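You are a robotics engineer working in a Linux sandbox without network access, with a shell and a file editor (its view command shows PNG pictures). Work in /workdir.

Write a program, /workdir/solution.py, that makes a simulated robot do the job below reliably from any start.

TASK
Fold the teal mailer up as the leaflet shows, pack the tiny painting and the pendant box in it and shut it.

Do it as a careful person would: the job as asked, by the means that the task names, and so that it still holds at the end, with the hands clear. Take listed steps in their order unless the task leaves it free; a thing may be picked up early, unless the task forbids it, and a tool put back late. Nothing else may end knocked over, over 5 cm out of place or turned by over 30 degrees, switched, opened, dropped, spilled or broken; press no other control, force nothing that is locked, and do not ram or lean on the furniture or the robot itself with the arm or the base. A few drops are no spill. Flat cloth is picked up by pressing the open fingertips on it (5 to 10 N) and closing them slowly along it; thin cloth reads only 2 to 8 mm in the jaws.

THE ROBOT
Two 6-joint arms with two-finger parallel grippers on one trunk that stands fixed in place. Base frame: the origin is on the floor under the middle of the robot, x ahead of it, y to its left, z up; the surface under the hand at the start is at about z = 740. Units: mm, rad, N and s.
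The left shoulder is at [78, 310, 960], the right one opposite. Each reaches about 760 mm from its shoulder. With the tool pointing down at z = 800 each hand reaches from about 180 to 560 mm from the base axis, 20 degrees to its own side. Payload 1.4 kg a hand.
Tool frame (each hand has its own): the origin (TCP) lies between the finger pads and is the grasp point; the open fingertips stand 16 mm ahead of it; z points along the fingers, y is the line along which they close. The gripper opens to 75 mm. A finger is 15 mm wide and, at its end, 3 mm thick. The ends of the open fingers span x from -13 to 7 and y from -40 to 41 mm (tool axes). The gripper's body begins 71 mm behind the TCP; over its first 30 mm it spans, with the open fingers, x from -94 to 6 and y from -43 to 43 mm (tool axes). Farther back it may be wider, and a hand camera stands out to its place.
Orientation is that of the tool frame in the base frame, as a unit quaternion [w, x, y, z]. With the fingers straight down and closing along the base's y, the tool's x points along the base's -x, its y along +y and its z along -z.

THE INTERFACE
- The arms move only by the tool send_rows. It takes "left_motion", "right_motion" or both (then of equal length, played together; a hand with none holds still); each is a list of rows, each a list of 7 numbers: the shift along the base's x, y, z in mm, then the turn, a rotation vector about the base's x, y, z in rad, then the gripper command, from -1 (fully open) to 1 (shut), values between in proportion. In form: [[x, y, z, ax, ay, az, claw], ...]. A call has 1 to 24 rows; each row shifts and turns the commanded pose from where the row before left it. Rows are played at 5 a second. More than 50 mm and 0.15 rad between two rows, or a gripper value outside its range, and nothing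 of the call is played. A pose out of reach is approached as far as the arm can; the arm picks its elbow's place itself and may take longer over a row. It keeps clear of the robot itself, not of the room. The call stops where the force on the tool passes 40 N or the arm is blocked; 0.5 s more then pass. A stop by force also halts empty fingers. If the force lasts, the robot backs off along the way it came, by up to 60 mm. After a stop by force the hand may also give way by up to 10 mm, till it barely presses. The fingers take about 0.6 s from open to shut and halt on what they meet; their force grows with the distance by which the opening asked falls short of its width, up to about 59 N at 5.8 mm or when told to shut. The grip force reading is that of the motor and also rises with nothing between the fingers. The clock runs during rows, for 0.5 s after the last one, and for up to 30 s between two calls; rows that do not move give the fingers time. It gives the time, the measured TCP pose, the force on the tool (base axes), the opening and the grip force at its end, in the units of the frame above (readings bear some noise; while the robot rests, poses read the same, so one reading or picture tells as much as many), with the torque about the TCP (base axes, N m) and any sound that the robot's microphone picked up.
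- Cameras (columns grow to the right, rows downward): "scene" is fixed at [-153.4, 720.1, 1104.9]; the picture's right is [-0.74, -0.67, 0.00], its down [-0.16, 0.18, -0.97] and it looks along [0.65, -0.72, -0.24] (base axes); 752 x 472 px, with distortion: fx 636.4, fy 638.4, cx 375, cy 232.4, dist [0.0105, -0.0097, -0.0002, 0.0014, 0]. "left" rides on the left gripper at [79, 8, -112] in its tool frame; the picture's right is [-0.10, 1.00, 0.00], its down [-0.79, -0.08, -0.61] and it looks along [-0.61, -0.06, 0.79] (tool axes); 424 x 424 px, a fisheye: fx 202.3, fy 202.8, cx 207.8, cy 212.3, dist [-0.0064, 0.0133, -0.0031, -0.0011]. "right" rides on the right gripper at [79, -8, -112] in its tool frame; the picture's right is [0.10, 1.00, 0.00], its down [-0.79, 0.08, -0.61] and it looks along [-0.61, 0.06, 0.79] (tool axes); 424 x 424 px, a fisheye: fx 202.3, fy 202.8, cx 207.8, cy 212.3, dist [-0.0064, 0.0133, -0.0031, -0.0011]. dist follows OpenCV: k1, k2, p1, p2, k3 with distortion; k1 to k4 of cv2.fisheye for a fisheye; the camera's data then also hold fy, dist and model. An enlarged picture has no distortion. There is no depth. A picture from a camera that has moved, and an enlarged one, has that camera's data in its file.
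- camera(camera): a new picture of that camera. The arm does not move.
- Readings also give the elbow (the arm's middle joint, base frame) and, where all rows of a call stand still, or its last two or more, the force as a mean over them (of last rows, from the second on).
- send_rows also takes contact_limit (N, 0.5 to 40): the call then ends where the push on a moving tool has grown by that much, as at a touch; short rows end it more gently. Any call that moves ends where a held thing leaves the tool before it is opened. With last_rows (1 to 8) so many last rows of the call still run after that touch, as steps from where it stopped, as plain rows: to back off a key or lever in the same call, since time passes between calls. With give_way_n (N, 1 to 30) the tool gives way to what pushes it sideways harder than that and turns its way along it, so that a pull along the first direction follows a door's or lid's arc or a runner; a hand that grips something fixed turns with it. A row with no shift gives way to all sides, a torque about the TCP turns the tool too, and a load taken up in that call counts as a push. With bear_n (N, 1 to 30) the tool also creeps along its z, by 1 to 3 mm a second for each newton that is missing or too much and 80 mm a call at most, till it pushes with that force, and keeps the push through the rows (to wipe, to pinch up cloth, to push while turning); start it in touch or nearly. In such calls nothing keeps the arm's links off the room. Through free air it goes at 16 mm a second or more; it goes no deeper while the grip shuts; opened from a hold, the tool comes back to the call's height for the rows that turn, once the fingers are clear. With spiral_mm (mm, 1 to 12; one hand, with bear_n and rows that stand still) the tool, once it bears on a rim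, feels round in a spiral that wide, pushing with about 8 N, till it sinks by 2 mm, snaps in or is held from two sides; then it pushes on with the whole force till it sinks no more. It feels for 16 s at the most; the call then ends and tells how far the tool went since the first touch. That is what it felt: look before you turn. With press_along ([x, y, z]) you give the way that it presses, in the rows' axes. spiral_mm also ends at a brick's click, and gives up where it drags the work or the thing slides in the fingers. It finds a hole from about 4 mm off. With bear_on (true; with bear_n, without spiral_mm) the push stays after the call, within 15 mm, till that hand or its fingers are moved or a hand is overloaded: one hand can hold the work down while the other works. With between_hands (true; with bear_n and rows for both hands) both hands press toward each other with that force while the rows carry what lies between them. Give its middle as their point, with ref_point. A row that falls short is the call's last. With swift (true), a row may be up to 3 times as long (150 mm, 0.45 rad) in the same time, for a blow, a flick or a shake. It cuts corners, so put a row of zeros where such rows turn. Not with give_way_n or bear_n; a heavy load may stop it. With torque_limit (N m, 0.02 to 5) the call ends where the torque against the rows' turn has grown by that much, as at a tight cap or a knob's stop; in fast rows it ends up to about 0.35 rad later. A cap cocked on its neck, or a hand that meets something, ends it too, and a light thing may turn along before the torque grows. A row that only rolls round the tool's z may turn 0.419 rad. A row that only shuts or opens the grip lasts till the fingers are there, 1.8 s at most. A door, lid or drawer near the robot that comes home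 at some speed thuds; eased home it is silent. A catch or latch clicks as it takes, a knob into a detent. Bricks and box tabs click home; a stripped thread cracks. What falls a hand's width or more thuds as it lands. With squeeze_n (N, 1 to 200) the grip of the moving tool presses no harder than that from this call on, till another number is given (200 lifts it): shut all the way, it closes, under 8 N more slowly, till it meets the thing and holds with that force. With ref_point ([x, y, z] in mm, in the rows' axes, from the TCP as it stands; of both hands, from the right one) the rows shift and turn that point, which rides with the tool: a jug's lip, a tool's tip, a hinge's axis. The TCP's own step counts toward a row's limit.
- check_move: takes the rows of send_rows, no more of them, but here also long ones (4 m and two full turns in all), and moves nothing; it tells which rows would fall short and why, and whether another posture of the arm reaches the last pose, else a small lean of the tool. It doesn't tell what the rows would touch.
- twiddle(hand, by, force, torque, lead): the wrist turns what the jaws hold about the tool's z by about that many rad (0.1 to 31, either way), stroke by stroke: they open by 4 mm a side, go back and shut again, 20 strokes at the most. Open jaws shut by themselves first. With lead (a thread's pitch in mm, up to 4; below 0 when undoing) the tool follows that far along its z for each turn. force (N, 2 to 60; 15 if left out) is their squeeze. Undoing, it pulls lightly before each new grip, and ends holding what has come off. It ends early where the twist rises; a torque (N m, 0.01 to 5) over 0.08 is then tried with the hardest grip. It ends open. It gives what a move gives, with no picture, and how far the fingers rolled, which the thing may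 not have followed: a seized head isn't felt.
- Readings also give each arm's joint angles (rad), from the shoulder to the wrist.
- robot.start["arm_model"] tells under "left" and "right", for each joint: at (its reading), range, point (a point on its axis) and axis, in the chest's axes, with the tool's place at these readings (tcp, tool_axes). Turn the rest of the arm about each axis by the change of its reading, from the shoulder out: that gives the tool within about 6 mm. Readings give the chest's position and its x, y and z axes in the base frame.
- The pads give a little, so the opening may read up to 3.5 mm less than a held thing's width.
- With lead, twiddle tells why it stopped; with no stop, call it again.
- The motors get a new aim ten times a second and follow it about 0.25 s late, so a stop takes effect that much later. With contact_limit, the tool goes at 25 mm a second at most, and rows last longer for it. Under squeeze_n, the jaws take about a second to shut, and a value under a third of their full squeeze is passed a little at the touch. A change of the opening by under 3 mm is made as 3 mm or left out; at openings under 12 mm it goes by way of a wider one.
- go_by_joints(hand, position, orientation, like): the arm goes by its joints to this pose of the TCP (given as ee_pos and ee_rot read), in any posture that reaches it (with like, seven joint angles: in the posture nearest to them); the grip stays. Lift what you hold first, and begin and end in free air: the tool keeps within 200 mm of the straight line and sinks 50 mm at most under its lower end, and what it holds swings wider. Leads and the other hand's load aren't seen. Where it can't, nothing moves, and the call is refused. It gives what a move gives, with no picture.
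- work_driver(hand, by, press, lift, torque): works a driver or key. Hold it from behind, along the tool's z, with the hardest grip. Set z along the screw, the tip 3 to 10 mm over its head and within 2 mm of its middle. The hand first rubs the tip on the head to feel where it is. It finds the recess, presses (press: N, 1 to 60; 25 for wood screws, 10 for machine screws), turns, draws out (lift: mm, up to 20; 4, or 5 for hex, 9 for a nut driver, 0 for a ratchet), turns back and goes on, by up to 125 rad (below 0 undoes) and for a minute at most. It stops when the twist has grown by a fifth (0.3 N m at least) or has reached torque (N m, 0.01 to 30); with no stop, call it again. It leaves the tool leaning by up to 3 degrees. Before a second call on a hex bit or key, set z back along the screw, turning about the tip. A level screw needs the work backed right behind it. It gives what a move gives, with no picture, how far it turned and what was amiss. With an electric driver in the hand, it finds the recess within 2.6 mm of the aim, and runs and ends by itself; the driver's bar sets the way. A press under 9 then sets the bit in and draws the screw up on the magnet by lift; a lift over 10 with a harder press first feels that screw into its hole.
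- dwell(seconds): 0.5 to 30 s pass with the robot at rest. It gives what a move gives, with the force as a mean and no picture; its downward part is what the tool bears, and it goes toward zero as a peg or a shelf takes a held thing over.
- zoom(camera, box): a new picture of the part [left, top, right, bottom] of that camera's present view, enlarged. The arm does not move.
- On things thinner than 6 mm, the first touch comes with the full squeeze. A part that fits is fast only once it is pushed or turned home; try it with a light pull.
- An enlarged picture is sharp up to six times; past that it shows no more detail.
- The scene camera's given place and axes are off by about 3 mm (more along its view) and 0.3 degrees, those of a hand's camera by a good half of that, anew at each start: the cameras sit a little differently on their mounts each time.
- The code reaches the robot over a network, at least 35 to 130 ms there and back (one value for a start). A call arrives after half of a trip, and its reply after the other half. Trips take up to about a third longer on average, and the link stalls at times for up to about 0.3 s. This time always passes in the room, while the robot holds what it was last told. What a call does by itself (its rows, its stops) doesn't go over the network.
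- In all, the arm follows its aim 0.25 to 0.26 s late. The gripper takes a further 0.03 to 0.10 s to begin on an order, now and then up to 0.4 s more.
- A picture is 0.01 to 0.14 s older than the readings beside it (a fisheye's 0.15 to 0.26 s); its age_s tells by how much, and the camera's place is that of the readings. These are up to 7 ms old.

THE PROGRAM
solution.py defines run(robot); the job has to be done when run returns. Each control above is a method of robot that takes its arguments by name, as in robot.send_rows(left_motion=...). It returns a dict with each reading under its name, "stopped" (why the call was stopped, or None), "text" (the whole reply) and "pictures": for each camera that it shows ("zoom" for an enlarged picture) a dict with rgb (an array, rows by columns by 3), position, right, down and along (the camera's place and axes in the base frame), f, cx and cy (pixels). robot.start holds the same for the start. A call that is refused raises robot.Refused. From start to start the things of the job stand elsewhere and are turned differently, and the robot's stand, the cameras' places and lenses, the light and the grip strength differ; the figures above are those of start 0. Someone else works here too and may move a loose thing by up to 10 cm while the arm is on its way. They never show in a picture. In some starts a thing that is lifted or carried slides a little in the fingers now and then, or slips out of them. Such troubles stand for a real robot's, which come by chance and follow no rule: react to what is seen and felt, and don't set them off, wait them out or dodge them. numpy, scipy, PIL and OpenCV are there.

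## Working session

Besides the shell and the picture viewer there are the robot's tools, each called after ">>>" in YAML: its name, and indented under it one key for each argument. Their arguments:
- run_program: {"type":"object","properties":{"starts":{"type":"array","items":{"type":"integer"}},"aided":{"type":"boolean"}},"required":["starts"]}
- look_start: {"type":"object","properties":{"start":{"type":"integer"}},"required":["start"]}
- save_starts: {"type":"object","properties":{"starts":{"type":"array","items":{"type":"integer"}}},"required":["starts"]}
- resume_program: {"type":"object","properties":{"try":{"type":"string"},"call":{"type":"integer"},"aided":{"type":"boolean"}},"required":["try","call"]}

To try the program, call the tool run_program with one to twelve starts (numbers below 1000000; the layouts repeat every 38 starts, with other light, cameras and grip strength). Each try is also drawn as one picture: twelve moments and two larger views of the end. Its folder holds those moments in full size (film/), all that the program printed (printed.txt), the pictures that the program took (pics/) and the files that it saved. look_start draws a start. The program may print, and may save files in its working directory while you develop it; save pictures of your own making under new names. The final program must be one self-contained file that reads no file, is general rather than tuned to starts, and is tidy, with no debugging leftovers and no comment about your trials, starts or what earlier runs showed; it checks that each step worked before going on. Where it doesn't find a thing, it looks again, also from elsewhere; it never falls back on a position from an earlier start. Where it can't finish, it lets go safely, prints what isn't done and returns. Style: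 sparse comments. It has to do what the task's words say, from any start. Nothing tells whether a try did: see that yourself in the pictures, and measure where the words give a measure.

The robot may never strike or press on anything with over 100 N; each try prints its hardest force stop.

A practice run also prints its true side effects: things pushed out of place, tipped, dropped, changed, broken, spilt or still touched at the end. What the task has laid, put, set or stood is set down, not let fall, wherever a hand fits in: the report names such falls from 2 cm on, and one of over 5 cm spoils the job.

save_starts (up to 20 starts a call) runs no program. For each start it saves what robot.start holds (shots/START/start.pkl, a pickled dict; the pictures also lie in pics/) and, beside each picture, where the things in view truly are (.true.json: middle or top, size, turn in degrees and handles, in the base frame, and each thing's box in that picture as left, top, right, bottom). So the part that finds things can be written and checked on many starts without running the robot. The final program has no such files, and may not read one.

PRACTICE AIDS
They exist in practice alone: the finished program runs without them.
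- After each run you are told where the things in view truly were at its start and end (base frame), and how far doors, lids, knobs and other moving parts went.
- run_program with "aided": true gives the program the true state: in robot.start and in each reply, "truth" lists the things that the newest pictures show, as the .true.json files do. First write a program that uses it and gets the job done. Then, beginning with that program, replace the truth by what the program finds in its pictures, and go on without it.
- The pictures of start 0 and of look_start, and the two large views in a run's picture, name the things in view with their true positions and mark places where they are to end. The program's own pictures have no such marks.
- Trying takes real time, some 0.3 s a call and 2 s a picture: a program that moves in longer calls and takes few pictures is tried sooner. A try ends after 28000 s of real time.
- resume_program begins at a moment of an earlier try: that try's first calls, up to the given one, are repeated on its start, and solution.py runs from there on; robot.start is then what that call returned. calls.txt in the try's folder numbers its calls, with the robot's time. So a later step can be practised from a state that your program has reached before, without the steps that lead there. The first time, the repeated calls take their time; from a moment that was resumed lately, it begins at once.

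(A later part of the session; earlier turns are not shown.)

```bash
cd /workdir && cat parts/10_base.py parts/20_mailer.py
```

```text
"""Fold the teal mailer, pack the painting and the pendant box in it, and shut it.

Units are mm, N, s and degrees; joint angles are in rad.
"""
from collections import namedtuple
from contextlib import suppress

import cv2
import numpy as np
from scipy import ndimage

TABLE = 740.0
X, Y, Z = np.eye(3)
NONE = np.zeros(3)


class Trouble(Exception):
    """A step did not come out as planned."""


def require(condition, complaint):
    if not condition:
        raise Trouble(complaint)


# ---------------------------------------------------------------- geometry

def vec(*values):
    return np.array(values, float)


def norm(v):
    return float(np.linalg.norm(v))


def unit(v):
    return v / norm(v)


def sin(degrees):
    return np.sin(np.radians(degrees))


def cos(degrees):
    return np.cos(np.radians(degrees))


def wrap(degrees, period=360):
    return (degrees + period / 2) % period - period / 2


def heading(degrees):
    return vec(cos(degrees), sin(degrees), 0)


def bearing(v):
    return np.degrees(np.arctan2(v[1], v[0]))


def matrix(rotation_vector):
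    return cv2.Rodrigues(np.asarray(rotation_vector, float))[0]


def rotvec(R):
    return cv2.Rodrigues(R)[0].ravel()


def turn(axis, degrees):
    return matrix(np.radians(degrees) * axis)


def ramp(start, end, step):
    """Even steps from start to end, both included."""
    return np.linspace(start, end, int(np.ceil(abs(end - start) / step)) + 1)


# ---------------------------------------------------------------- arms
# The hand's place is the point midway between its fingertips. Its "horn" is the bulge of
# the gripper along the tool's -x; the camera sits on the opposite side.

JOINT_RANGE = np.array([[-2.583, 3.019], [-1.536, 2.059], [0.035, 3.054],
                        [-1.536, 1.536], [0.035, 3.107], [-2.059, 2.059]])
JOINT_STIFFNESS = vec(80, 80, 80, 10, 10, 10) * 1000
JOINT_FRICTION, LOAD_FRICTION = np.radians([0.43, 0.16, 0.15, 0.51, 0.62, 0.59]), 0.13
JOINT_SAG = np.radians([0, 0, -0.2, 0, 0, 0])
BACKLASH = np.radians([0.12, 0.07, 0.02, 0.07, 0.1, 0.12])
# An arm's errors: joint offsets, the hand's tilt, the wrist's shift and its gradient, the camera's seat.
USUAL_ERROR = np.r_[np.radians([0, 0.2, 0.25, 0.55, 0, 0, 0, -0.8, 0]), 1, 1.3, 2.7,
                    1.5, -0.9, -4.6, 0, 1, 1.2, 2.2, 0.9, 1.5, 1.2, 0, -1.2, 0, 0, 0]
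ERROR_SPREAD = np.r_[np.radians([0.2, 0.2, 0.2, 1.5, 1.5, 1.5, 0.2, 0.4, 0.05]), 5.4, 3.8, 1,
                     [0.75] * 9, [1.7] * 3, [0.0035] * 3]
UPPER_ARM, FOREARM = 264.0, np.hypot(245, 60)
WRIST_TO_TIP = vec(44, 0, 182.3)
TIP_AHEAD = 16.0
FULL_WIDTH, ANY_SQUEEZE = 75.0, 200
DOWN = np.diag([-1.0, 1, -1])
TOOL_BALLS = np.array([[0, 0, -8, 10], [-15, 0, -45, 32], [-20, 35, -100, 32], [-20, -35, -100, 32],
                       [-68, 35, -100, 32], [-68, -35, -100, 32], [-44, 0, -145, 40], [79, 0, -128, 22]])

Pose = namedtuple('Pose', 'p R width force', defaults=(0.0, NONE))


def tool(horn, azimuth=0, lean=0):
    """Fingers down with the horn toward `horn`, then the wrist leant toward `azimuth`."""
    return turn(heading(azimuth + 90), lean) @ turn(Z, horn) @ DOWN


def tool_along(fingers, horn):
    z, x = unit(fingers), -unit(horn)
    return np.stack([x, np.cross(z, x), z], 1)


def arm_base(side):
    return vec(60, 300 * side, 960)


def links(side, q):
    """Shoulder, elbow, forearm's end, wrist, fingertips and the tool's orientation."""
    R = matrix(-side * q[0] * Z)
    shoulder = arm_base(side) + 20 * R[:, 0]
    R = R @ matrix(q[1] * Y)
    elbow = shoulder + UPPER_ARM * R[:, 2]
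    R = R @ matrix((q[2] - np.pi / 2) * Y)
    end = elbow + R @ vec(245, 0, 60)
    R = R @ matrix((q[3] - np.pi / 2) * Y)
    wrist = end - 74 * R[:, 2]
    R = R @ matrix(side * (q[4] - np.pi / 2) * X) @ matrix(side * q[5] * Z) @ DOWN
    return shoulder, elbow, end, wrist, wrist + R @ WRIST_TO_TIP, R


def forward(side, q):
    return links(side, q)[-2:]


def inverse(side, p, R):
    """Joint angles for a pose and their least margin to a limit, negative if out of reach."""
    wrist = p - R @ WRIST_TO_TIP - arm_base(side)
    swing = np.arctan2(wrist[1], wrist[0])
    M = matrix(-swing * Z) @ R @ DOWN
    roll, pitch = -np.arcsin(np.clip(M[1, 2], -1, 1)), np.arctan2(M[0, 2], M[2, 2])
    N = (matrix(pitch * Y) @ matrix(roll * X)).T @ M
    out = np.hypot(wrist[0], wrist[1]) - 20 + 74 * np.sin(pitch)
    up = wrist[2] + 74 * np.cos(pitch)
    span = np.hypot(out, up)
    bend = np.arccos(np.clip((span ** 2 - UPPER_ARM ** 2 - FOREARM ** 2) / (2 * UPPER_ARM * FOREARM), -1, 1))
    q2 = np.arctan2(out, up) - np.arctan2(FOREARM * np.sin(bend), UPPER_ARM + FOREARM * np.cos(bend))
    q3 = bend + np.arctan2(60, 245)
    q = vec(-side * swing, q2, q3, pitch + np.pi - q2 - q3, np.pi / 2 + side * roll,
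            side * np.arctan2(N[1, 0], N[0, 0]))
    return q, min(np.min(q - JOINT_RANGE[:, 0]), np.min(JOINT_RANGE[:, 1] - q), (UPPER_ARM + FOREARM - span) / 100)


def torques(side, q, force):
    """The joint torques that carry the arm, and those that push the fingertips with a force."""
    def work(q):
        _, elbow, end, wrist, p, R = links(side, q)
        return vec((3.8 * elbow + 27.3 * end + 3.1 * wrist + 667 * R[:, 2])[2], force @ p)

    return (np.array([work(q + d) for d in 1e-5 * np.eye(6)]) - work(q)).T / 1e-5


def arm_balls(side, q):
    """Centres and radii of balls that cover the hand and forearm."""
    _, elbow, end, wrist, p, R = links(side, q)
    arm = [wrist, end, (2 * end + elbow) / 3, (end + 2 * elbow) / 3, elbow]
    return np.vstack([p + TOOL_BALLS[:, :3] @ R.T, arm]), np.r_[TOOL_BALLS[:, 3], [42] * 5]


def platform_gap(centres, radii):
    return np.min(np.linalg.norm(centres - np.clip(centres, (-85, -440, 815), (158, 440, 860)), axis=1) - radii)


def clearance(side, q):
    """The gap between the arm and the table or the robot's own platform."""
    centres, radii = arm_balls(side, q)
    return min(np.min(centres[:, 2] - TABLE - radii), platform_gap(centres, radii))


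def read_joints(reading, name):
    return np.delete(np.array(reading[name + '_joint angles'], float), 2)


def read_pose(reading, name):
    w, *axis = reading[name + '_ee_rot']
    R = matrix(2 * np.arctan2(norm(axis), w) * unit(vec(*axis)))
    return np.array(reading[name + '_ee_pos']) + TIP_AHEAD * R[:, 2], R


def blend(a, b, t):
    R = matrix(t * rotvec(b.R @ a.R.T)) @ a.R
    return Pose(a.p + t * (b.p - a.p), R, a.width + t * (b.width - a.width), a.force + t * (b.force - a.force))


class Arm:
    """Turns true hand poses into commands that allow for the arm's errors, friction and softness."""

    def __init__(self, name, reading):
        self.name, self.side = name, 1 if name == 'left' else -1
        self.error = USUAL_ERROR
        self.read(reading)
        self.width = self.opening
        self.rest()
        self.sent = read_pose(reading, name)

    def read(self, reading):
        self.q = read_joints(reading, self.name)
        self.opening = reading[self.name + '_gripper_width']

    def rest(self):
        self.aim, self.command, self.way, self.force = self.q, self.q, np.zeros(6), NONE

    def distortion(self):
        """The hand's tilt, and the matrix and shift that take the wrist to where it truly is."""
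        mirror = vec(1, self.side, 1)
        gradient = self.error[12:21].reshape(3, 3) / 200
        shift = mirror * (self.error[9:12] - gradient @ vec(300, 200, 1000))
        return matrix(self.error[6:9] * mirror * self.side), np.eye(3) + gradient * np.outer(mirror, mirror), shift

    def place(self, q):
        tilt, stretch, shift = self.distortion()
        *_, wrist, _, R = links(self.side, q + self.error[:6])
        return stretch @ wrist + shift + tilt @ R @ WRIST_TO_TIP, tilt @ R

    def joints(self, pose):
        tilt, stretch, shift = self.distortion()
        wrist, R = np.linalg.solve(stretch, pose.p - pose.R @ WRIST_TO_TIP - shift), tilt.T @ pose.R
        q, margin = inverse(self.side, wrist + R @ WRIST_TO_TIP, R)
        return q - self.error[:6], margin

    def reach(self, pose):
        return self.joints(pose)[1]

    def link_angles(self):
        return self.q - BACKLASH * self.way

    def pose(self):
        return Pose(*self.place(self.link_angles()), self.opening)

    def goal(self):
        return Pose(*self.place(self.aim), self.width, self.force)

    def steer(self, pose):
        """Take a pose as the next aim and give the joint command that leads there."""
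        aim = self.joints(pose)[0]
        self.way = np.clip(self.way + (aim - self.aim) / np.radians(0.12), -1, 1)
        self.aim, self.width, self.force = aim, pose.width, pose.force
        weight, push = torques(self.side, aim, pose.force) / JOINT_STIFFNESS
        friction = JOINT_FRICTION + LOAD_FRICTION * np.abs(weight + push)
        command = aim + JOINT_SAG + push + self.way * (friction + BACKLASH)
        self.command = np.clip(command, JOINT_RANGE[:, 0] + 0.005, JOINT_RANGE[:, 1] - 0.005)
        return self.command, pose.width

    def trim(self):
        """In free air, take up the drift between the robot's commanded place and the sum of the rows."""
        miss = links(self.side, self.link_angles())[3] - links(self.side, self.aim)[3]
        self.sent = self.sent[0] + 0.2 * miss + 0.6 * (miss - np.clip(miss, -4, 4)), self.sent[1]

    def row(self, command, width):
        (p0, R0), (p, R) = self.sent, forward(self.side, command)
        self.sent = p, R
        shift = p - p0 - TIP_AHEAD * (R[:, 2] - R0[:, 2])
        return np.r_[shift, rotvec(R @ R0.T), np.clip(1 - 2 * width / FULL_WIDTH, -1, 1)]


class Body:
    """Both arms, moved together."""

    def __init__(self, robot):
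        self.robot = robot
        self.left, self.right = self.arms = [Arm(name, robot.start) for name in ('left', 'right')]
        self.clicks = 0

    def note(self, reply):
        for arm in self.arms:
            arm.read(reply)
        self.clicks += str(reply.get('heard', '')).count('click')

    def wait(self, seconds):
        self.note(self.robot.dwell(seconds=seconds))

    def send(self, commands, **options):
        """Play joint commands. Gives the number of the one at which the call was stopped, if it was."""
        rows, source = {arm: [] for arm in commands}, []
        for i, step in enumerate(zip(*commands.values())):
            step = [arm.row(*command) for arm, command in zip(commands, step)]
            parts = 1 + int(max(max(norm(row[:3]) / 49, norm(row[3:6]) / 0.148) for row in step))
            source += [i] * parts
            for arm, row in zip(commands, step):
                rows[arm] += [[*(row[:6] / parts).tolist(), float(row[6])]] * parts
        for first in range(0, len(source), 24):
            motions = {arm.name + '_motion': rows[arm][first:first + 24] for arm in rows}
            reply = self.robot.send_rows(**motions, **options)
            self.note(reply)
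            for arm in commands:
                if arm.name + ' hand out of reach' in reply['text'] and first + 24 >= len(source):
                    arm.sent = forward(arm.side, arm.q + arm.command - arm.aim)
            stopped = reply['stopped'] or 'would meet' in reply['text'] and 'the arms are in each other\'s way'
            if stopped:
                for arm in self.arms:
                    arm.sent = forward(arm.side, arm.q)
                if 'left the tool' not in stopped:
                    for arm in self.arms:
                        arm.rest()
                    raise Trouble(stopped.split(';')[0])
                return source[min(first + int(stopped.split()[3]) - 1, len(source) - 1)]
        return None

    def play(self, paths, **options):
        """Play one pose a row for each arm."""
        for arm, path in paths.items():
            require(min(arm.reach(pose) for pose in path) >= 0, f'the {arm.name} hand cannot reach')
        count = max(len(path) for path in paths.values())
        commands = {arm: [arm.steer(pose) for pose in path + path[-1:] * (count - len(path))]
                    for arm, path in paths.items()}
        for _ in range(4):
            stop = self.send(commands, **options)
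            if stop is None:
                return
            # A stop for a slipping grip drops the commands of both arms: take them up again.
            commands = {arm: commands[arm][stop:] if arm in commands else [(arm.command, arm.width)] * (count - stop)
                        for arm in self.arms}
            count, options = count - stop, {}
        raise Trouble('the grip keeps slipping')

    def move(self, keys, step=25, rows=1, **options):
        """Straight moves through each arm's poses, with at least `rows` rows to each."""
        paths = {arm: [arm.goal()] for arm in keys}
        for i in range(max(len(poses) for poses in keys.values())):
            legs = {arm: (paths[arm][-1], poses[min(i, len(poses) - 1)]) for arm, poses in keys.items()}
            length = max(max(norm(b.p - a.p) / step, norm(rotvec(b.R @ a.R.T)) / 0.1) for a, b in legs.values())
            count = max(rows, int(np.ceil(length)))
            for arm, (a, b) in legs.items():
                paths[arm] += [blend(a, b, (k + 1) / count) for k in range(count)]
        self.play({arm: path[1:] for arm, path in paths.items()}, **options)

    def swing(self, goals, step=35, **options):
        """Free moves by the joints, arched where the hand would otherwise sag below its ends."""
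        paths = {}
        for arm, goal in goals.items():
            q0, (q1, margin) = arm.aim, arm.joints(goal)
            require(margin >= 0, f'the {arm.name} hand cannot reach')
            poses = [arm.place(q0 + t * (q1 - q0)) for t in np.linspace(0, 1, 9)]
            length = max(max(norm(b[0] - a[0]) / step, norm(rotvec(b[1] @ a[1].T)) / 0.13)
                         for a, b in zip(poses, poses[1:]))
            times = np.linspace(0, 1, 3 + int(8 * length))[1:]
            wanted = min(clearance(arm.side, q0), clearance(arm.side, q1), 50) - 5
            for arch in np.arange(0, 0.5, 0.04):
                path = [q0 + t * (q1 - q0) - 4 * t * (1 - t) * arch * vec(0, 1, 0, 0, 0, 0) for t in times]
                if min(clearance(arm.side, q) for q in path) > wanted:
                    break
            paths[arm] = [Pose(*arm.place(q), goal.width) for q in path]
        self.play(paths, **options)
        for arm in goals:
            arm.trim()


# ---------------------------------------------------------------- the mailer
# Its frame lies under the middle of its base: x toward a side wall (sign +1 or -1), y toward the lid.

CARD = 3.0
Panel = namedtuple('Panel', 'parent hinge outward outline')


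def arc(x, y, radius, start, end):
    return [(x + radius * cos(a), y + radius * sin(a)) for a in np.linspace(start, end, 6)]


def symmetric(half):
    return half + [(-x, y) for x, y in half[::-1] if x]


def make_panels():
    panels = {
        'base': Panel(None, NONE, NONE, symmetric([(88.3, -54), (88.3, 54)])),
        'front': Panel('base', -54 * Y, -Y, symmetric(arc(0, -113, 10.5, 90, 0) + [(85.5, -113), (85.5, -54)])),
        'back': Panel('base', 54 * Y, Y, symmetric([(85.5, 54), (85.5, 113)])),
        'lid': Panel('back', 113 * Y, Y, symmetric([(77.5, 113), (77.5, 217.5)])),
        'tuck': Panel('lid', 217.5 * Y, Y, symmetric([(71.7, 217.5)] + arc(49.2, 248, 22.5, 0, 90)))}
    ear = [(85, 57.3), (131.7, 57.3), (134.7, 60.5), (134.7, 95.2), (110, 109.3), (85, 111)]
    end = [(154, 50.8), (211.5, 47.8), (211.5, 40), (213.8, 38), (213.8, 19), (211.5, 17)]
    wing = [(77, 114.5), (86, 117.8), (96.7, 124.3), (108.5, 134.8), (118.4, 147.6), (126.6, 161.5),
            (126.6, 194), (77, 211.6)]
    for s in (1, -1):
        for name, parent, hinge, outline in [
                ('front ear', 'front', 85, [(x, -y) for x, y in ear]),
                ('back ear', 'back', 85, ear),
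                ('outer', 'base', 88.3, [(88.3, -55), (147.3, -55), (147.3, 55), (88.3, 55)]),
                ('top', ('outer', s), 147.3, [(147.3, -51), (154, -51), (154, 51), (147.3, 51)]),
                ('inner', ('top', s), 154, end + [(x, -y) for x, y in end[::-1]]),
                ('wing', 'lid', 77, wing)]:
            panels[name, s] = Panel(parent, s * hinge * X, s * X, [(s * x, y) for x, y in outline])
    return panels


PANELS = make_panels()


class Mailer:
    """The mailer's place and the angles of its creases, by name."""

    def __init__(self, values=()):
        self.values = dict.fromkeys(['x', 'y', 'yaw', *PANELS], 0.0)
        self.values.update(values)

    def __getitem__(self, name):
        return self.values[name]

    def but(self, changes):
        return Mailer({**self.values, **changes})

    @property
    def origin(self):
        return vec(self['x'], self['y'], TABLE)

    @property
    def axes(self):
        return turn(Z, self['yaw'])

    @property
    def middle(self):
        """The middle of the flat blank."""
        return self.origin + self.axes @ (65 * Y)

    @property
    def lean(self):
        """How far the lid leans in from the upright."""
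        return self['back'] + self['lid'] - 90

    def frames(self):
        """For each panel, the motion that takes it from the flat blank to the room."""
        frames = {'base': (self.axes, self.origin)}
        for name, panel in PANELS.items():
            if panel.parent:
                R0, t0 = frames[panel.parent]
                R = turn(vec(panel.outward[1], -panel.outward[0], 0), self[name])
                hinge = panel.hinge + CARD / 2 * Z
                frames[name] = R0 @ R, R0 @ (hinge - R @ hinge) + t0
        return frames

    def spot(self, name, x, y, gap=0.0):
        R, t = self.frames()[name]
        return R @ vec(x, y, CARD / 2 - gap) + t


def rim_points(outline, spacing):
    """Points round an outline, anticlockwise, and its outward normals there."""
    corners = np.array(outline, float)
    if cv2.contourArea(corners.astype(np.float32), True) < 0:
        corners = corners[::-1]
    points, normals = [], []
    for a, b in zip(corners, np.roll(corners, -1, 0)):
        count = int(norm(b - a) / spacing) + 1
        along = unit(b - a)
        points += [(*(a + (b - a) * k / count), 0) for k in range(count)]
        normals += [(along[1], -along[0], 0)] * count
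    return np.array(points), np.array(normals)


RIMS = {name: rim_points(panel.outline, 4) for name, panel in PANELS.items()}
ROUGH_RIMS = {name: rim_points(panel.outline, 30) for name, panel in PANELS.items()}


def carried_by(hinge, name):
    return name is not None and (name == hinge or carried_by(hinge, PANELS[name].parent))
```

```bash
cd /workdir && cat parts/30_vision.py parts/35_table.py parts/40_eyes.py
```

```text
# ---------------------------------------------------------------- pictures

def camera_pose(picture):
    u, _, vt = np.linalg.svd(np.stack([picture['right'], picture['down'], picture['along']], 1))
    return np.array(picture['position'], float), u @ vt


def nudged(p, R, change):
    """A pose shifted and turned (rad) in the room's axes."""
    return p + change[:3], matrix(change[3:]) @ R


class View:
    """A picture, sorted into teal card, table and neither, with its camera."""

    def __init__(self, picture, origin, axes):
        self.origin, self.axes = origin, axes
        self.focal = vec(picture['f'], picture.get('fy', picture['f']))
        self.centre = vec(picture['cx'], picture['cy'])
        self.fisheye = picture.get('model') == 'fisheye'
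        self.distortion = picture.get('dist')
        self.rgb = cv2.GaussianBlur(np.asarray(picture['rgb'], np.float32), (0, 0), 0.7)
        red, green, blue = self.rgb.transpose(2, 0, 1)
        self.signal = np.maximum(np.minimum(green, 0.65 * green + 0.35 * blue) - 0.85 * red, 0)
        self.teal = np.clip((self.signal / (green + 10) - 0.2) / 0.12, 0, 1)
        warm = (np.minimum(red - blue, 2.5 * (green - blue)) / (red + 10) - 0.12) / 0.08
        self.table = np.clip(warm, 0, 1) * np.clip((red - 45) / 45, 0, 1) * (red > 0.95 * green)
        self.evidence = cv2.resize(self.teal - self.table, None, fx=0.5, fy=0.5, interpolation=cv2.INTER_AREA)

    def project(self, points):
        x, y, z = np.moveaxis((points - self.origin) @ self.axes, -1, 0)
        if self.fisheye:
            r = np.hypot(x, y) + 1e-9
            angle = np.minimum(np.arctan2(r, z), 1.7)
            scale = angle * np.polyval([*self.distortion[::-1], 1], angle ** 2) / r
            return np.stack([x * scale, y * scale], -1) * self.focal + self.centre
        x, y = x / np.maximum(z, 1), y / np.maximum(z, 1)
        if self.distortion is not None:
            k1, k2, p1, p2, k3 = self.distortion
            r2 = np.minimum(x * x + y * y, 2)
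            scale = np.polyval([k3, k2, k1, 1], r2)
            x, y = (x * scale + 2 * p1 * x * y + p2 * (r2 + 2 * x * x),
                    y * scale + 2 * p2 * x * y + p1 * (r2 + 2 * y * y))
        return np.stack([x, y], -1) * self.focal + self.centre

    def pixel_size(self, point):
        return norm(point - self.origin) / self.focal[0]


def sample(image, pixels):
    pixels = pixels.astype(np.float32)
    return cv2.remap(image, pixels[..., 0], pixels[..., 1], cv2.INTER_LINEAR)


def fill(shape, polygons):
    mask = np.zeros(shape, np.uint8)
    for polygon in polygons:
        cv2.fillPoly(mask, [np.rint(np.clip(polygon, -2000, 2000) * 8).astype(np.int32)], 1, shift=3)
    return mask


def faces(view, frames, rims):
    """The rim of each panel's face that is turned to the camera."""
    found = []
    for name, (R, t) in frames.items():
        level = CARD if (view.origin - t) @ R[:, 2] > CARD / 2 else 0
        found.append(rims[name][0] @ R.T + (t + level * R[:, 2]))
    return np.concatenate(found), np.cumsum([len(points) for points in found])[:-1]


def silhouette(view, frames):
    points, cuts = faces(view, frames, ROUGH_RIMS)
    return fill(view.evidence.shape, np.split(view.project(points) / 2 - 0.25, cuts))


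def agreement(views, mailer):
    """The teal area that this mailer would cover in the views, less the table that it would hide."""
    frames = mailer.frames()
    return sum(cv2.sumElems(view.evidence * silhouette(view, frames))[0] * view.weight for view in views)


def search(score, values, steps, rounds):
    """Pattern search for the best score, with the steps halved after each round."""
    best = score(values)
    for scale in 0.5 ** np.arange(rounds):
        for _ in range(8):
            before = best
            for step in np.diag(steps * scale):
                for trial in (values + step, values - step):
                    result = score(trial)
                    if result > best:
                        values, best = trial, result
                        break
            if best == before:
                break
    return best, values


def climb(views, mailer, steps, rounds=4):
    """The best agreement that the named values can give, and the mailer that gives it."""
    best, values = search(lambda values: agreement(views, mailer.but(dict(zip(steps, values)))),
                          vec(*(mailer[name] for name in steps)), vec(*steps.values()), rounds)
    return best, mailer.but(dict(zip(steps, values)))


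def teal_edges(view, pixels, normals, radius):
    """How far along each normal the teal ends, and where such an end was seen at all."""
    along = np.arange(-radius - 3, radius + 8.01, 0.5)
    line = pixels[:, None] + along[:, None] * normals[:, None]
    teal, signal, table = (sample(image, line) for image in (view.teal, view.signal, view.table))
    count = len(along) - 22

    def mean(values, *shifts):
        return sum(values[:, shift:shift + count] for shift in shifts) / len(shifts)

    inside, offsets = mean(signal, 0, 1, 2), along[6:6 + count]
    seen = ((mean(teal, 0, 1, 2) > 0.7) & (mean(teal, 11, 12, 13) < 0.3)
            & (np.maximum(mean(table, 12, 14), mean(table, 20, 22)) > 0.3))
    score = seen * (mean(signal, 4) - mean(signal, 8)) / (inside + 3) * (1 - 0.4 * np.abs(offsets) / radius)
    best, each = score.argmax(1), np.arange(len(pixels))
    profile = signal[each[:, None], best[:, None] + np.arange(2, 11)] / (inside[each, best, None] + 1e-6)
    return offsets[best] - 2.25 + 0.5 * np.clip(profile, 0, 1.1).sum(1), score[each, best] > 0.2


def outline_errors(view, frames, radius):
    """Points on the mailer's silhouette, their panels, their pixels per mm of shift, and their errors."""
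    points, cuts = faces(view, frames, RIMS)
    outward = np.concatenate([RIMS[name][1] @ R.T for name, (R, _) in frames.items()])
    tangent = np.concatenate([np.cross(Z, RIMS[name][1]) @ R.T for name, (R, _) in frames.items()])
    panel = np.searchsorted(cuts, np.arange(len(points)), 'right')
    pixels = view.project(points)
    mask = fill(view.teal.shape, np.split(pixels, cuts)).astype(np.float32)
    normals = (view.project(points + tangent) - pixels)[:, ::-1] * (1, -1)
    normals /= np.linalg.norm(normals, axis=1, keepdims=True) + 1e-9
    normals *= np.sign(np.sum((view.project(points + outward) - pixels) * normals, 1))[:, None]
    probe = sample(mask, pixels[:, None] + vec(-3, 2.5, 5)[:, None] * normals[:, None])
    keep = (probe[:, 0] > 0.9) & (probe[:, 1:].sum(1) < 0.1)
    points, panel, pixels, normals = points[keep], panel[keep], pixels[keep], normals[keep]
    if not keep.any():
        return points, panel, points, np.zeros(0)
    errors, seen = teal_edges(view, pixels, normals, radius)
    gradient = np.stack([np.sum((view.project(points + d) - pixels) * normals, 1) for d in (X, Y, Z)], 1)
    return points[seen], panel[seen], gradient[seen], errors[seen]


def align(views, mailer, spread, camera_spread, radii=(12, 8, 5, 4, 3, 3)):
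    """Fit the mailer's outline to the teal edges, letting the named values and the cameras give.

    Gives the mailer, the cameras' changes, the covariance of both, and the edge points that agree.
    """
    names, start = list(spread), mailer
    homes = [(view.origin, view.axes) for view in views]
    prior = 1 / np.r_[list(spread.values()), np.tile(np.repeat(camera_spread, 3), len(views))] ** 2
    change = np.zeros(len(prior))
    for radius in radii:
        frames = mailer.frames()
        H, g, agreeing = np.diag(prior), -prior * change, 0
        for i, view in enumerate(views):
            points, panel, gradient, errors = outline_errors(view, frames, radius)
            J = np.zeros((len(points), len(prior)))
            for k, name in enumerate(names):
                if name in ('x', 'y'):
                    J[:, k] = gradient[:, 'xy'.index(name)]
                    continue
                name = 'base' if name == 'yaw' else name
                (R, t), hinge = frames[name], PANELS[name]
                axis = Z if name == 'base' else R @ np.cross(hinge.outward, Z)
                moved = np.array([carried_by(name, other) for other in frames])[panel]
                lever = points - R @ (hinge.hinge + CARD / 2 * Z) - t
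                J[:, k] = moved * np.radians(np.cross(lever, gradient) @ axis)
            first = len(names) + 6 * i
            J[:, first:first + 6] = -np.hstack([gradient, np.cross(points - view.origin, gradient)])
            weights = 1 / (1 + (4 * errors / radius) ** 2) / 2.0 ** 2
            H += J.T @ (J * weights[:, None])
            g += J.T @ (weights * errors)
            agreeing += np.sum(np.abs(errors) < 1.2)
        change += np.linalg.solve(H, g)
        mailer = start.but({name: start[name] + d for name, d in zip(names, change)})
        shifts = change[len(names):].reshape(-1, 6)
        for view, home, shift in zip(views, homes, shifts):
            view.origin, view.axes = nudged(*home, shift)
    for view, home in zip(views, homes):
        view.origin, view.axes = home
    return mailer, shifts, np.linalg.inv(H), agreeing


def side_angles(side, *angles):
    return {(name, side): angle for name, angle in zip(('outer', 'top', 'inner'), angles)}


# The angles of the long creases are measured; the flaps are only told apart by their usual positions.
LONG_CREASES = {'front': (0, 40, 80), 'back': (0, 40, 80), 'lid': (0, 15, 30, 45, 60, 75, 90), 'tuck': (0, 55, 75, 100)}
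FLAT, RAISED, SPRUNG, UPRIGHT, LATCHED = (0, 0, 0), (50, 3, 3), (52, 40, 72), (88, 5, 5), (90, 88, 92)
FLAPS = {'front ear': (0, 82), 'back ear': (0, 82), 'wing': (0, 57, 88)}
POSITIONS = ([{name: angle} for name, angles in LONG_CREASES.items() for angle in angles]
             + [{(name, side): angle} for side in (1, -1) for name, angles in FLAPS.items() for angle in angles]
             + [side_angles(side, *angles) for side in (1, -1) for angles in (FLAT, RAISED, SPRUNG, UPRIGHT, LATCHED)])


def fit_mailer(views, guess):
    """The mailer near a guess that fits the views, and its agreement with them."""
    creases = [name for name in LONG_CREASES if guess[name]]
    _, mailer = climb(views, guess, {'x': 8, 'y': 8, 'yaw': 4, **dict.fromkeys(creases, 8)}, 3)
    spread = {'x': 20, 'y': 20, 'yaw': 10, **dict.fromkeys(creases, 12)}
    fitted = align(views, mailer, {name: spread.get(name, 3) for name in mailer.values if name != 'base'},
                   (1.0, 0.003), (8, 5, 4, 3, 3))[0]
    mailer = mailer.but({name: fitted[name] for name in spread})
    mailer = mailer.but({name: min(mailer[name], 92) for name in ('front', 'back', 'lid')})
    return agreement(views, mailer), mailer


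def recognise(views, guess):
    """Fit the mailer, giving up whatever part of the guess the views speak against."""
    score, mailer = fit_mailer(views, guess)
    for _ in range(4):
        rivals = [max((mailer.but(position) for position in POSITIONS), key=lambda rival: agreement(views, rival))]
        if agreement(views, rivals[0]) < score + 500:
            rivals = []
        if score < 0.65 * sum(np.maximum(view.evidence, 0).sum() * view.weight for view in views):
            rivals += [climb(views, mailer.but({'yaw': guess['yaw'] + yaw}), {'x': 40, 'y': 40, 'yaw': 10}, 2)[1]
                       for yaw in (-30, 0, 30)]
        best = max([fit_mailer(views, rival) for rival in rivals], key=lambda fit: fit[0], default=(score, mailer))
        if best[0] < score + 500:
            break
        score, mailer = best
    return mailer


# ---------------------------------------------------------------- the table and the goods

CELL = 4.0
GRID = np.stack(np.meshgrid(np.arange(80, 860, CELL), np.arange(-640, 640, CELL), TABLE, indexing='ij'), -1)[:, :, 0]
GOODS = {'painting': vec(76, 51, 17), 'pendant box': vec(70, 48, 18)}
Item = namedtuple('Item', 'name p yaw')


def cells(points):
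    """Column and row in GRID."""
    return (points[..., 1::-1] - GRID[0, 0, 1::-1]) / CELL


def footprint(mailer):
    return fill(GRID.shape[:2], [cells(ROUGH_RIMS[name][0] @ R.T + t) for name, (R, t) in mailer.frames().items()])


def distance_to(mask):
    return ndimage.distance_transform_edt(mask == 0) * CELL


def tints(rgb):
    """Brightness, blueness and greenness."""
    red, green, blue = np.moveaxis(np.log(rgb + 8), -1, 0)
    return np.stack([np.maximum(red, blue), blue - red, green - (red + blue) / 2], -1)


def mosaic(views, height):
    """The tints of a level plane seen from above, relative to the bare table; NaN where only the robot shows."""
    layers = []
    for view in views:
        pixels = view.project(GRID + height * Z)
        layer, bare = tints(sample(view.rgb, pixels)), sample(view.table, pixels) > 0.9
        bare &= (GRID[..., 0] > 300) & (np.abs(GRID[..., 1]) < 500)
        if bare.sum() > 200:
            layer -= np.median(layer[bare], 0)
            layer[layer[..., 0] < -1.2] = np.nan
            layers.append(layer)
    if not layers:
        raise Trouble('the table does not show')
    return np.ma.median(np.ma.masked_invalid(layers), 0).filled(np.nan)


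def local_table(tint):
    """The bare table's tints round each cell, which change with the light."""
    bare = (np.abs(tint) < (0.6, 0.25, 0.12)).all(-1, keepdims=True)
    local = 0
    for _ in range(2):
        local = (ndimage.gaussian_filter(np.where(bare, tint, 0), (12, 12, 0))
                 / (ndimage.gaussian_filter(bare * 1.0, (12, 12, 0)) + 1e-3))
        bare = bare & (np.abs(tint - local)[..., 1:2] < 0.08)
    return local


def likeness(name, tint):
    """From 1 for the item's colour to -1 for the table's, given tints relative to the table."""
    bright, blue, green = np.moveaxis(np.nan_to_num(tint, nan=-9), -1, 0)
    bare = np.clip((0.13 - np.hypot(blue, 0.7 * green)) / 0.05, 0, 1)
    if name == 'painting':
        own = np.clip((-green - 0.25) / 0.15, 0, 1) * (bright > -1.5)
    else:
        own = np.clip((blue - 0.12) / 0.05, 0, 1) * (np.abs(green) < 0.25) * (bright > -0.5)
    return own - bare * (bright > -1.0)


class Table:
    """The table's near edge, and the distance of each cell from the leaflet."""

    def __init__(self, views, blank):
        tint = mosaic(views, 0)
        profile = np.percentile(np.nan_to_num(tint[:85, np.abs(GRID[0, :, 1]) < 480, 0], nan=-1.2), 60, 1)
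        self.edge = GRID[max(np.flatnonzero(profile[4:] - profile[:-4] > 0.17), default=0), 0, 0]
        odd = np.nan_to_num(np.linalg.norm((tint - local_table(tint))[..., 1:], axis=-1)) > 0.16
        odd &= (distance_to(footprint(blank)) > 10) & (GRID[..., 0] > self.edge + 20) & (np.abs(GRID[..., 1]) < 480)
        labels, count = ndimage.label(ndimage.binary_opening(odd, iterations=2))
        leaflet = np.isin(labels, np.flatnonzero(np.bincount(labels.ravel())[1:] * CELL ** 2 > 15000) + 1)
        leaflet[-1] = True
        self.room = distance_to(leaflet)

    def to_leaflet(self, points):
        return ndimage.map_coordinates(self.room, np.moveaxis(cells(points)[..., ::-1], -1, 0), order=1, mode='nearest')


def corners(item):
    box = np.array([(x, y, z) for z in (0, 1) for x, y in ((-0.5, -0.5), (0.5, -0.5), (0.5, 0.5), (-0.5, 0.5))])
    return item.p + (box * GOODS[item.name]) @ turn(Z, item.yaw).T


def item_evidence(view, name, p):
    """From 1 where the picture is as blue as the item at p to -1 where it is as the table round it, or None."""
    ring = np.array([[radius * heading(a) for a in range(0, 360, 6) for radius in (60, 70, 80)]])
    around, tint = view.project(p + ring), tints(view.rgb)
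    bare = sample(view.table, around) > 0.9
    if bare.mean() < 0.3:
        return None
    bright, blue, green = np.moveaxis(tint - np.median(sample(tint, around)[bare], 0), -1, 0)
    known = (bright > (-1.5 if name == 'painting' else -1.0)) & (green < 0.25)
    top = view.project(p + GOODS[name][2] * Z + 0.3 * ring)
    own = np.median(sample(blue * known, top))
    if own < 0.12:
        return None
    return cv2.resize(np.clip((blue - min(0.6 * own, 0.4)) / 0.06, -1, 1) * known, None, fx=2, fy=2)


def find_item(name, views, allowed):
    """The item's place among the allowed cells, or None."""
    tint = mosaic(views, GOODS[name][2])
    like = likeness(name, tint - local_table(tint))
    score = ndimage.gaussian_filter(like, 3.5) - 0.7 * ndimage.gaussian_filter(np.maximum(like, 0), 14)
    cell = np.unravel_index(np.argmax(np.where(allowed, score, -9)), score.shape)
    p = GRID[cell]
    patches = [(view, item_evidence(view, name, p)) for view in sorted(views, key=lambda view: view.pixel_size(p))[:8]]
    patches = [(view, evidence) for view, evidence in patches if evidence is not None][:4]
    if score[cell] < 0.1 or not patches:
        return None

    def agree(values):
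        points = corners(Item(name, vec(*values[:2], TABLE), values[2]))
        total = 0
        for view, evidence in patches:
            pixels = (2 * view.project(points) + 0.5).astype(np.float32)
            hull = cv2.convexHull(pixels)[:, 0]
            low, high = np.maximum(hull.min(0).astype(int) - 1, 0), np.maximum(hull.max(0).astype(int) + 2, 1)
            patch = evidence[low[1]:high[1], low[0]:high[0]]
            if patch.size:
                # A shaded side may take on the table's tint.
                top, whole = fill(patch.shape, [pixels[4:] - low]), fill(patch.shape, [hull - low])
                total += np.sum(np.where(top, patch, np.maximum(patch, 0.2 * patch)) * whole)
        return total

    fits = [search(agree, vec(*p[:2], yaw), vec(6, 6, 12), 5) for yaw in range(0, 180, 45)]
    x, y, yaw = max(fits, key=lambda fit: fit[0])[1]
    return Item(name, vec(x, y, TABLE), wrap(yaw, 180))


Shot = namedtuple('Shot', 'picture arm q')


class Eyes:
    """The three cameras and what has been learnt about where they truly are."""

    def __init__(self, robot, body):
        self.robot, self.body = robot, body
        pictures = robot.start['pictures']
        self.scene = View(pictures['scene'], *camera_pose(pictures['scene']))
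        self.first_shots = [Shot(pictures['scene'], None, None)]
        self.mounts = {}
        for arm in body.arms:
            (p, R), (origin, axes) = forward(arm.side, arm.q), camera_pose(pictures[arm.name])
            self.mounts[arm] = R.T @ (origin - p), R.T @ axes
            self.first_shots.append(Shot(pictures[arm.name], arm, arm.q))
        self.scene_error = np.zeros(6)

    def hand_shots(self):
        self.body.wait(0.5)
        return [Shot(self.robot.camera(camera=arm.name)['pictures'][arm.name], arm, arm.link_angles())
                for arm in self.body.arms]

    def scene_shot(self, point, size):
        half = size / 2 / self.scene.pixel_size(point) * vec(1, 0.63)
        corner = np.array(self.scene.teal.shape[::-1])
        half *= min(1, *(corner / 2 / half))
        centre = np.clip(self.scene.project(point), half, corner - half)
        box = [int(value) for value in (*(centre - half), *(centre + half))]
        return Shot(self.robot.zoom(camera='scene', box=box)['pictures']['zoom'], None, None)

    def camera(self, shot):
        if shot.arm is None:
            return nudged(*camera_pose(shot.picture), self.scene_error)
        p, R = shot.arm.place(shot.q)
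        origin, axes = nudged(*self.mounts[shot.arm], shot.arm.error[21:])
        return p + R @ origin, R @ axes

    def view(self, shot, point):
        view = View(shot.picture, *self.camera(shot))
        view.weight = (2 * view.pixel_size(point)) ** 2
        return view

    def find_blank(self, shots):
        views = [self.view(shot, vec(420, 0, TABLE)) for shot in shots]
        found = []
        for yaw in range(0, 360, 30):
            x, y, _ = vec(420, -30, 0) - 65 * heading(yaw + 90)
            found.append(climb(views, Mailer({'x': x, 'y': y, 'yaw': yaw}), {'x': 50, 'y': 50, 'yaw': 12}, 2))
        found.sort(key=lambda item: -item[0])
        found = [climb(views, mailer, {'x': 16, 'y': 16, 'yaw': 6}, 3) for _, mailer in found[:4]]
        return max(found, key=lambda item: item[0])[1]

    def calibrate(self, shots, blank):
        """Find the errors of the arms and cameras, and the blank's place, from pictures of the blank.

        Gives the blank and the least number of pictures of one hand that bear the result out.
        """
        arms = self.body.arms
        scale = np.r_[30, 30, 5, np.repeat([3, 0.005], 3), ERROR_SPREAD, ERROR_SPREAD]
        x, start = np.zeros(len(scale)), blank

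        def adopt(x):
            (dx, dy, dyaw), self.scene_error, *errors = np.split(x * scale, [3, 9, 9 + len(ERROR_SPREAD)])
            for arm, error in zip(arms, errors):
                arm.error = USUAL_ERROR + error
            return start.but({'x': start['x'] + dx, 'y': start['y'] + dy, 'yaw': start['yaw'] + dyaw})

        def misfit(x):
            blank = adopt(x)
            base, flat = blank.origin, blank.axes
            rows = []
            for shot, origin, axes, whiten in seen:
                p, R = self.camera(shot)
                rows.append(whiten @ np.r_[p - base - flat @ origin, rotvec(R @ (flat @ axes).T)])
            return np.array(rows)

        for radii in (28, 20, 14, 10, 7, 5, 4, 3), (12, 8, 5, 4, 3, 3), (7, 5, 4, 3, 3):
            blank, seen = adopt(x), []
            for shot in shots:
                view = self.view(shot, blank.origin)
                _, (shift,), covariance, agreeing = align([view], blank, {}, (25, 0.08), radii)
                if agreeing > 60:
                    origin, axes = nudged(view.origin, view.axes, shift)
                    noise = 0.4 * covariance + np.diag(np.repeat([0.5, 0.002], 3) ** 2)
                    whiten = np.linalg.cholesky(np.linalg.inv(noise)).T
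                    seen.append((shot, blank.axes.T @ (origin - blank.origin), blank.axes.T @ axes, whiten))
            if len(seen) < 4:
                return adopt(0 * x), 0
            rows = misfit(x)
            J = np.stack([(misfit(x + d) - rows) / 0.01 for d in 0.01 * np.eye(len(x))], -1)
            x0 = x
            for tolerance in 100, 30, 10, 6, 4, 4, 4:
                weights = 1 / (1 + np.sum((rows + J @ (x - x0)) ** 2, 1) / tolerance ** 2)
                H = np.eye(len(x)) + np.einsum('s,sri,srj->ij', weights, J, J)
                x = np.linalg.solve(H, np.einsum('s,sri,sr->i', weights, J, J @ x0 - rows))
        good = [item[0].arm for item, row in zip(seen, misfit(x)) if norm(row) < 5]
        return adopt(x), min(good.count(arm) for arm in arms)
```

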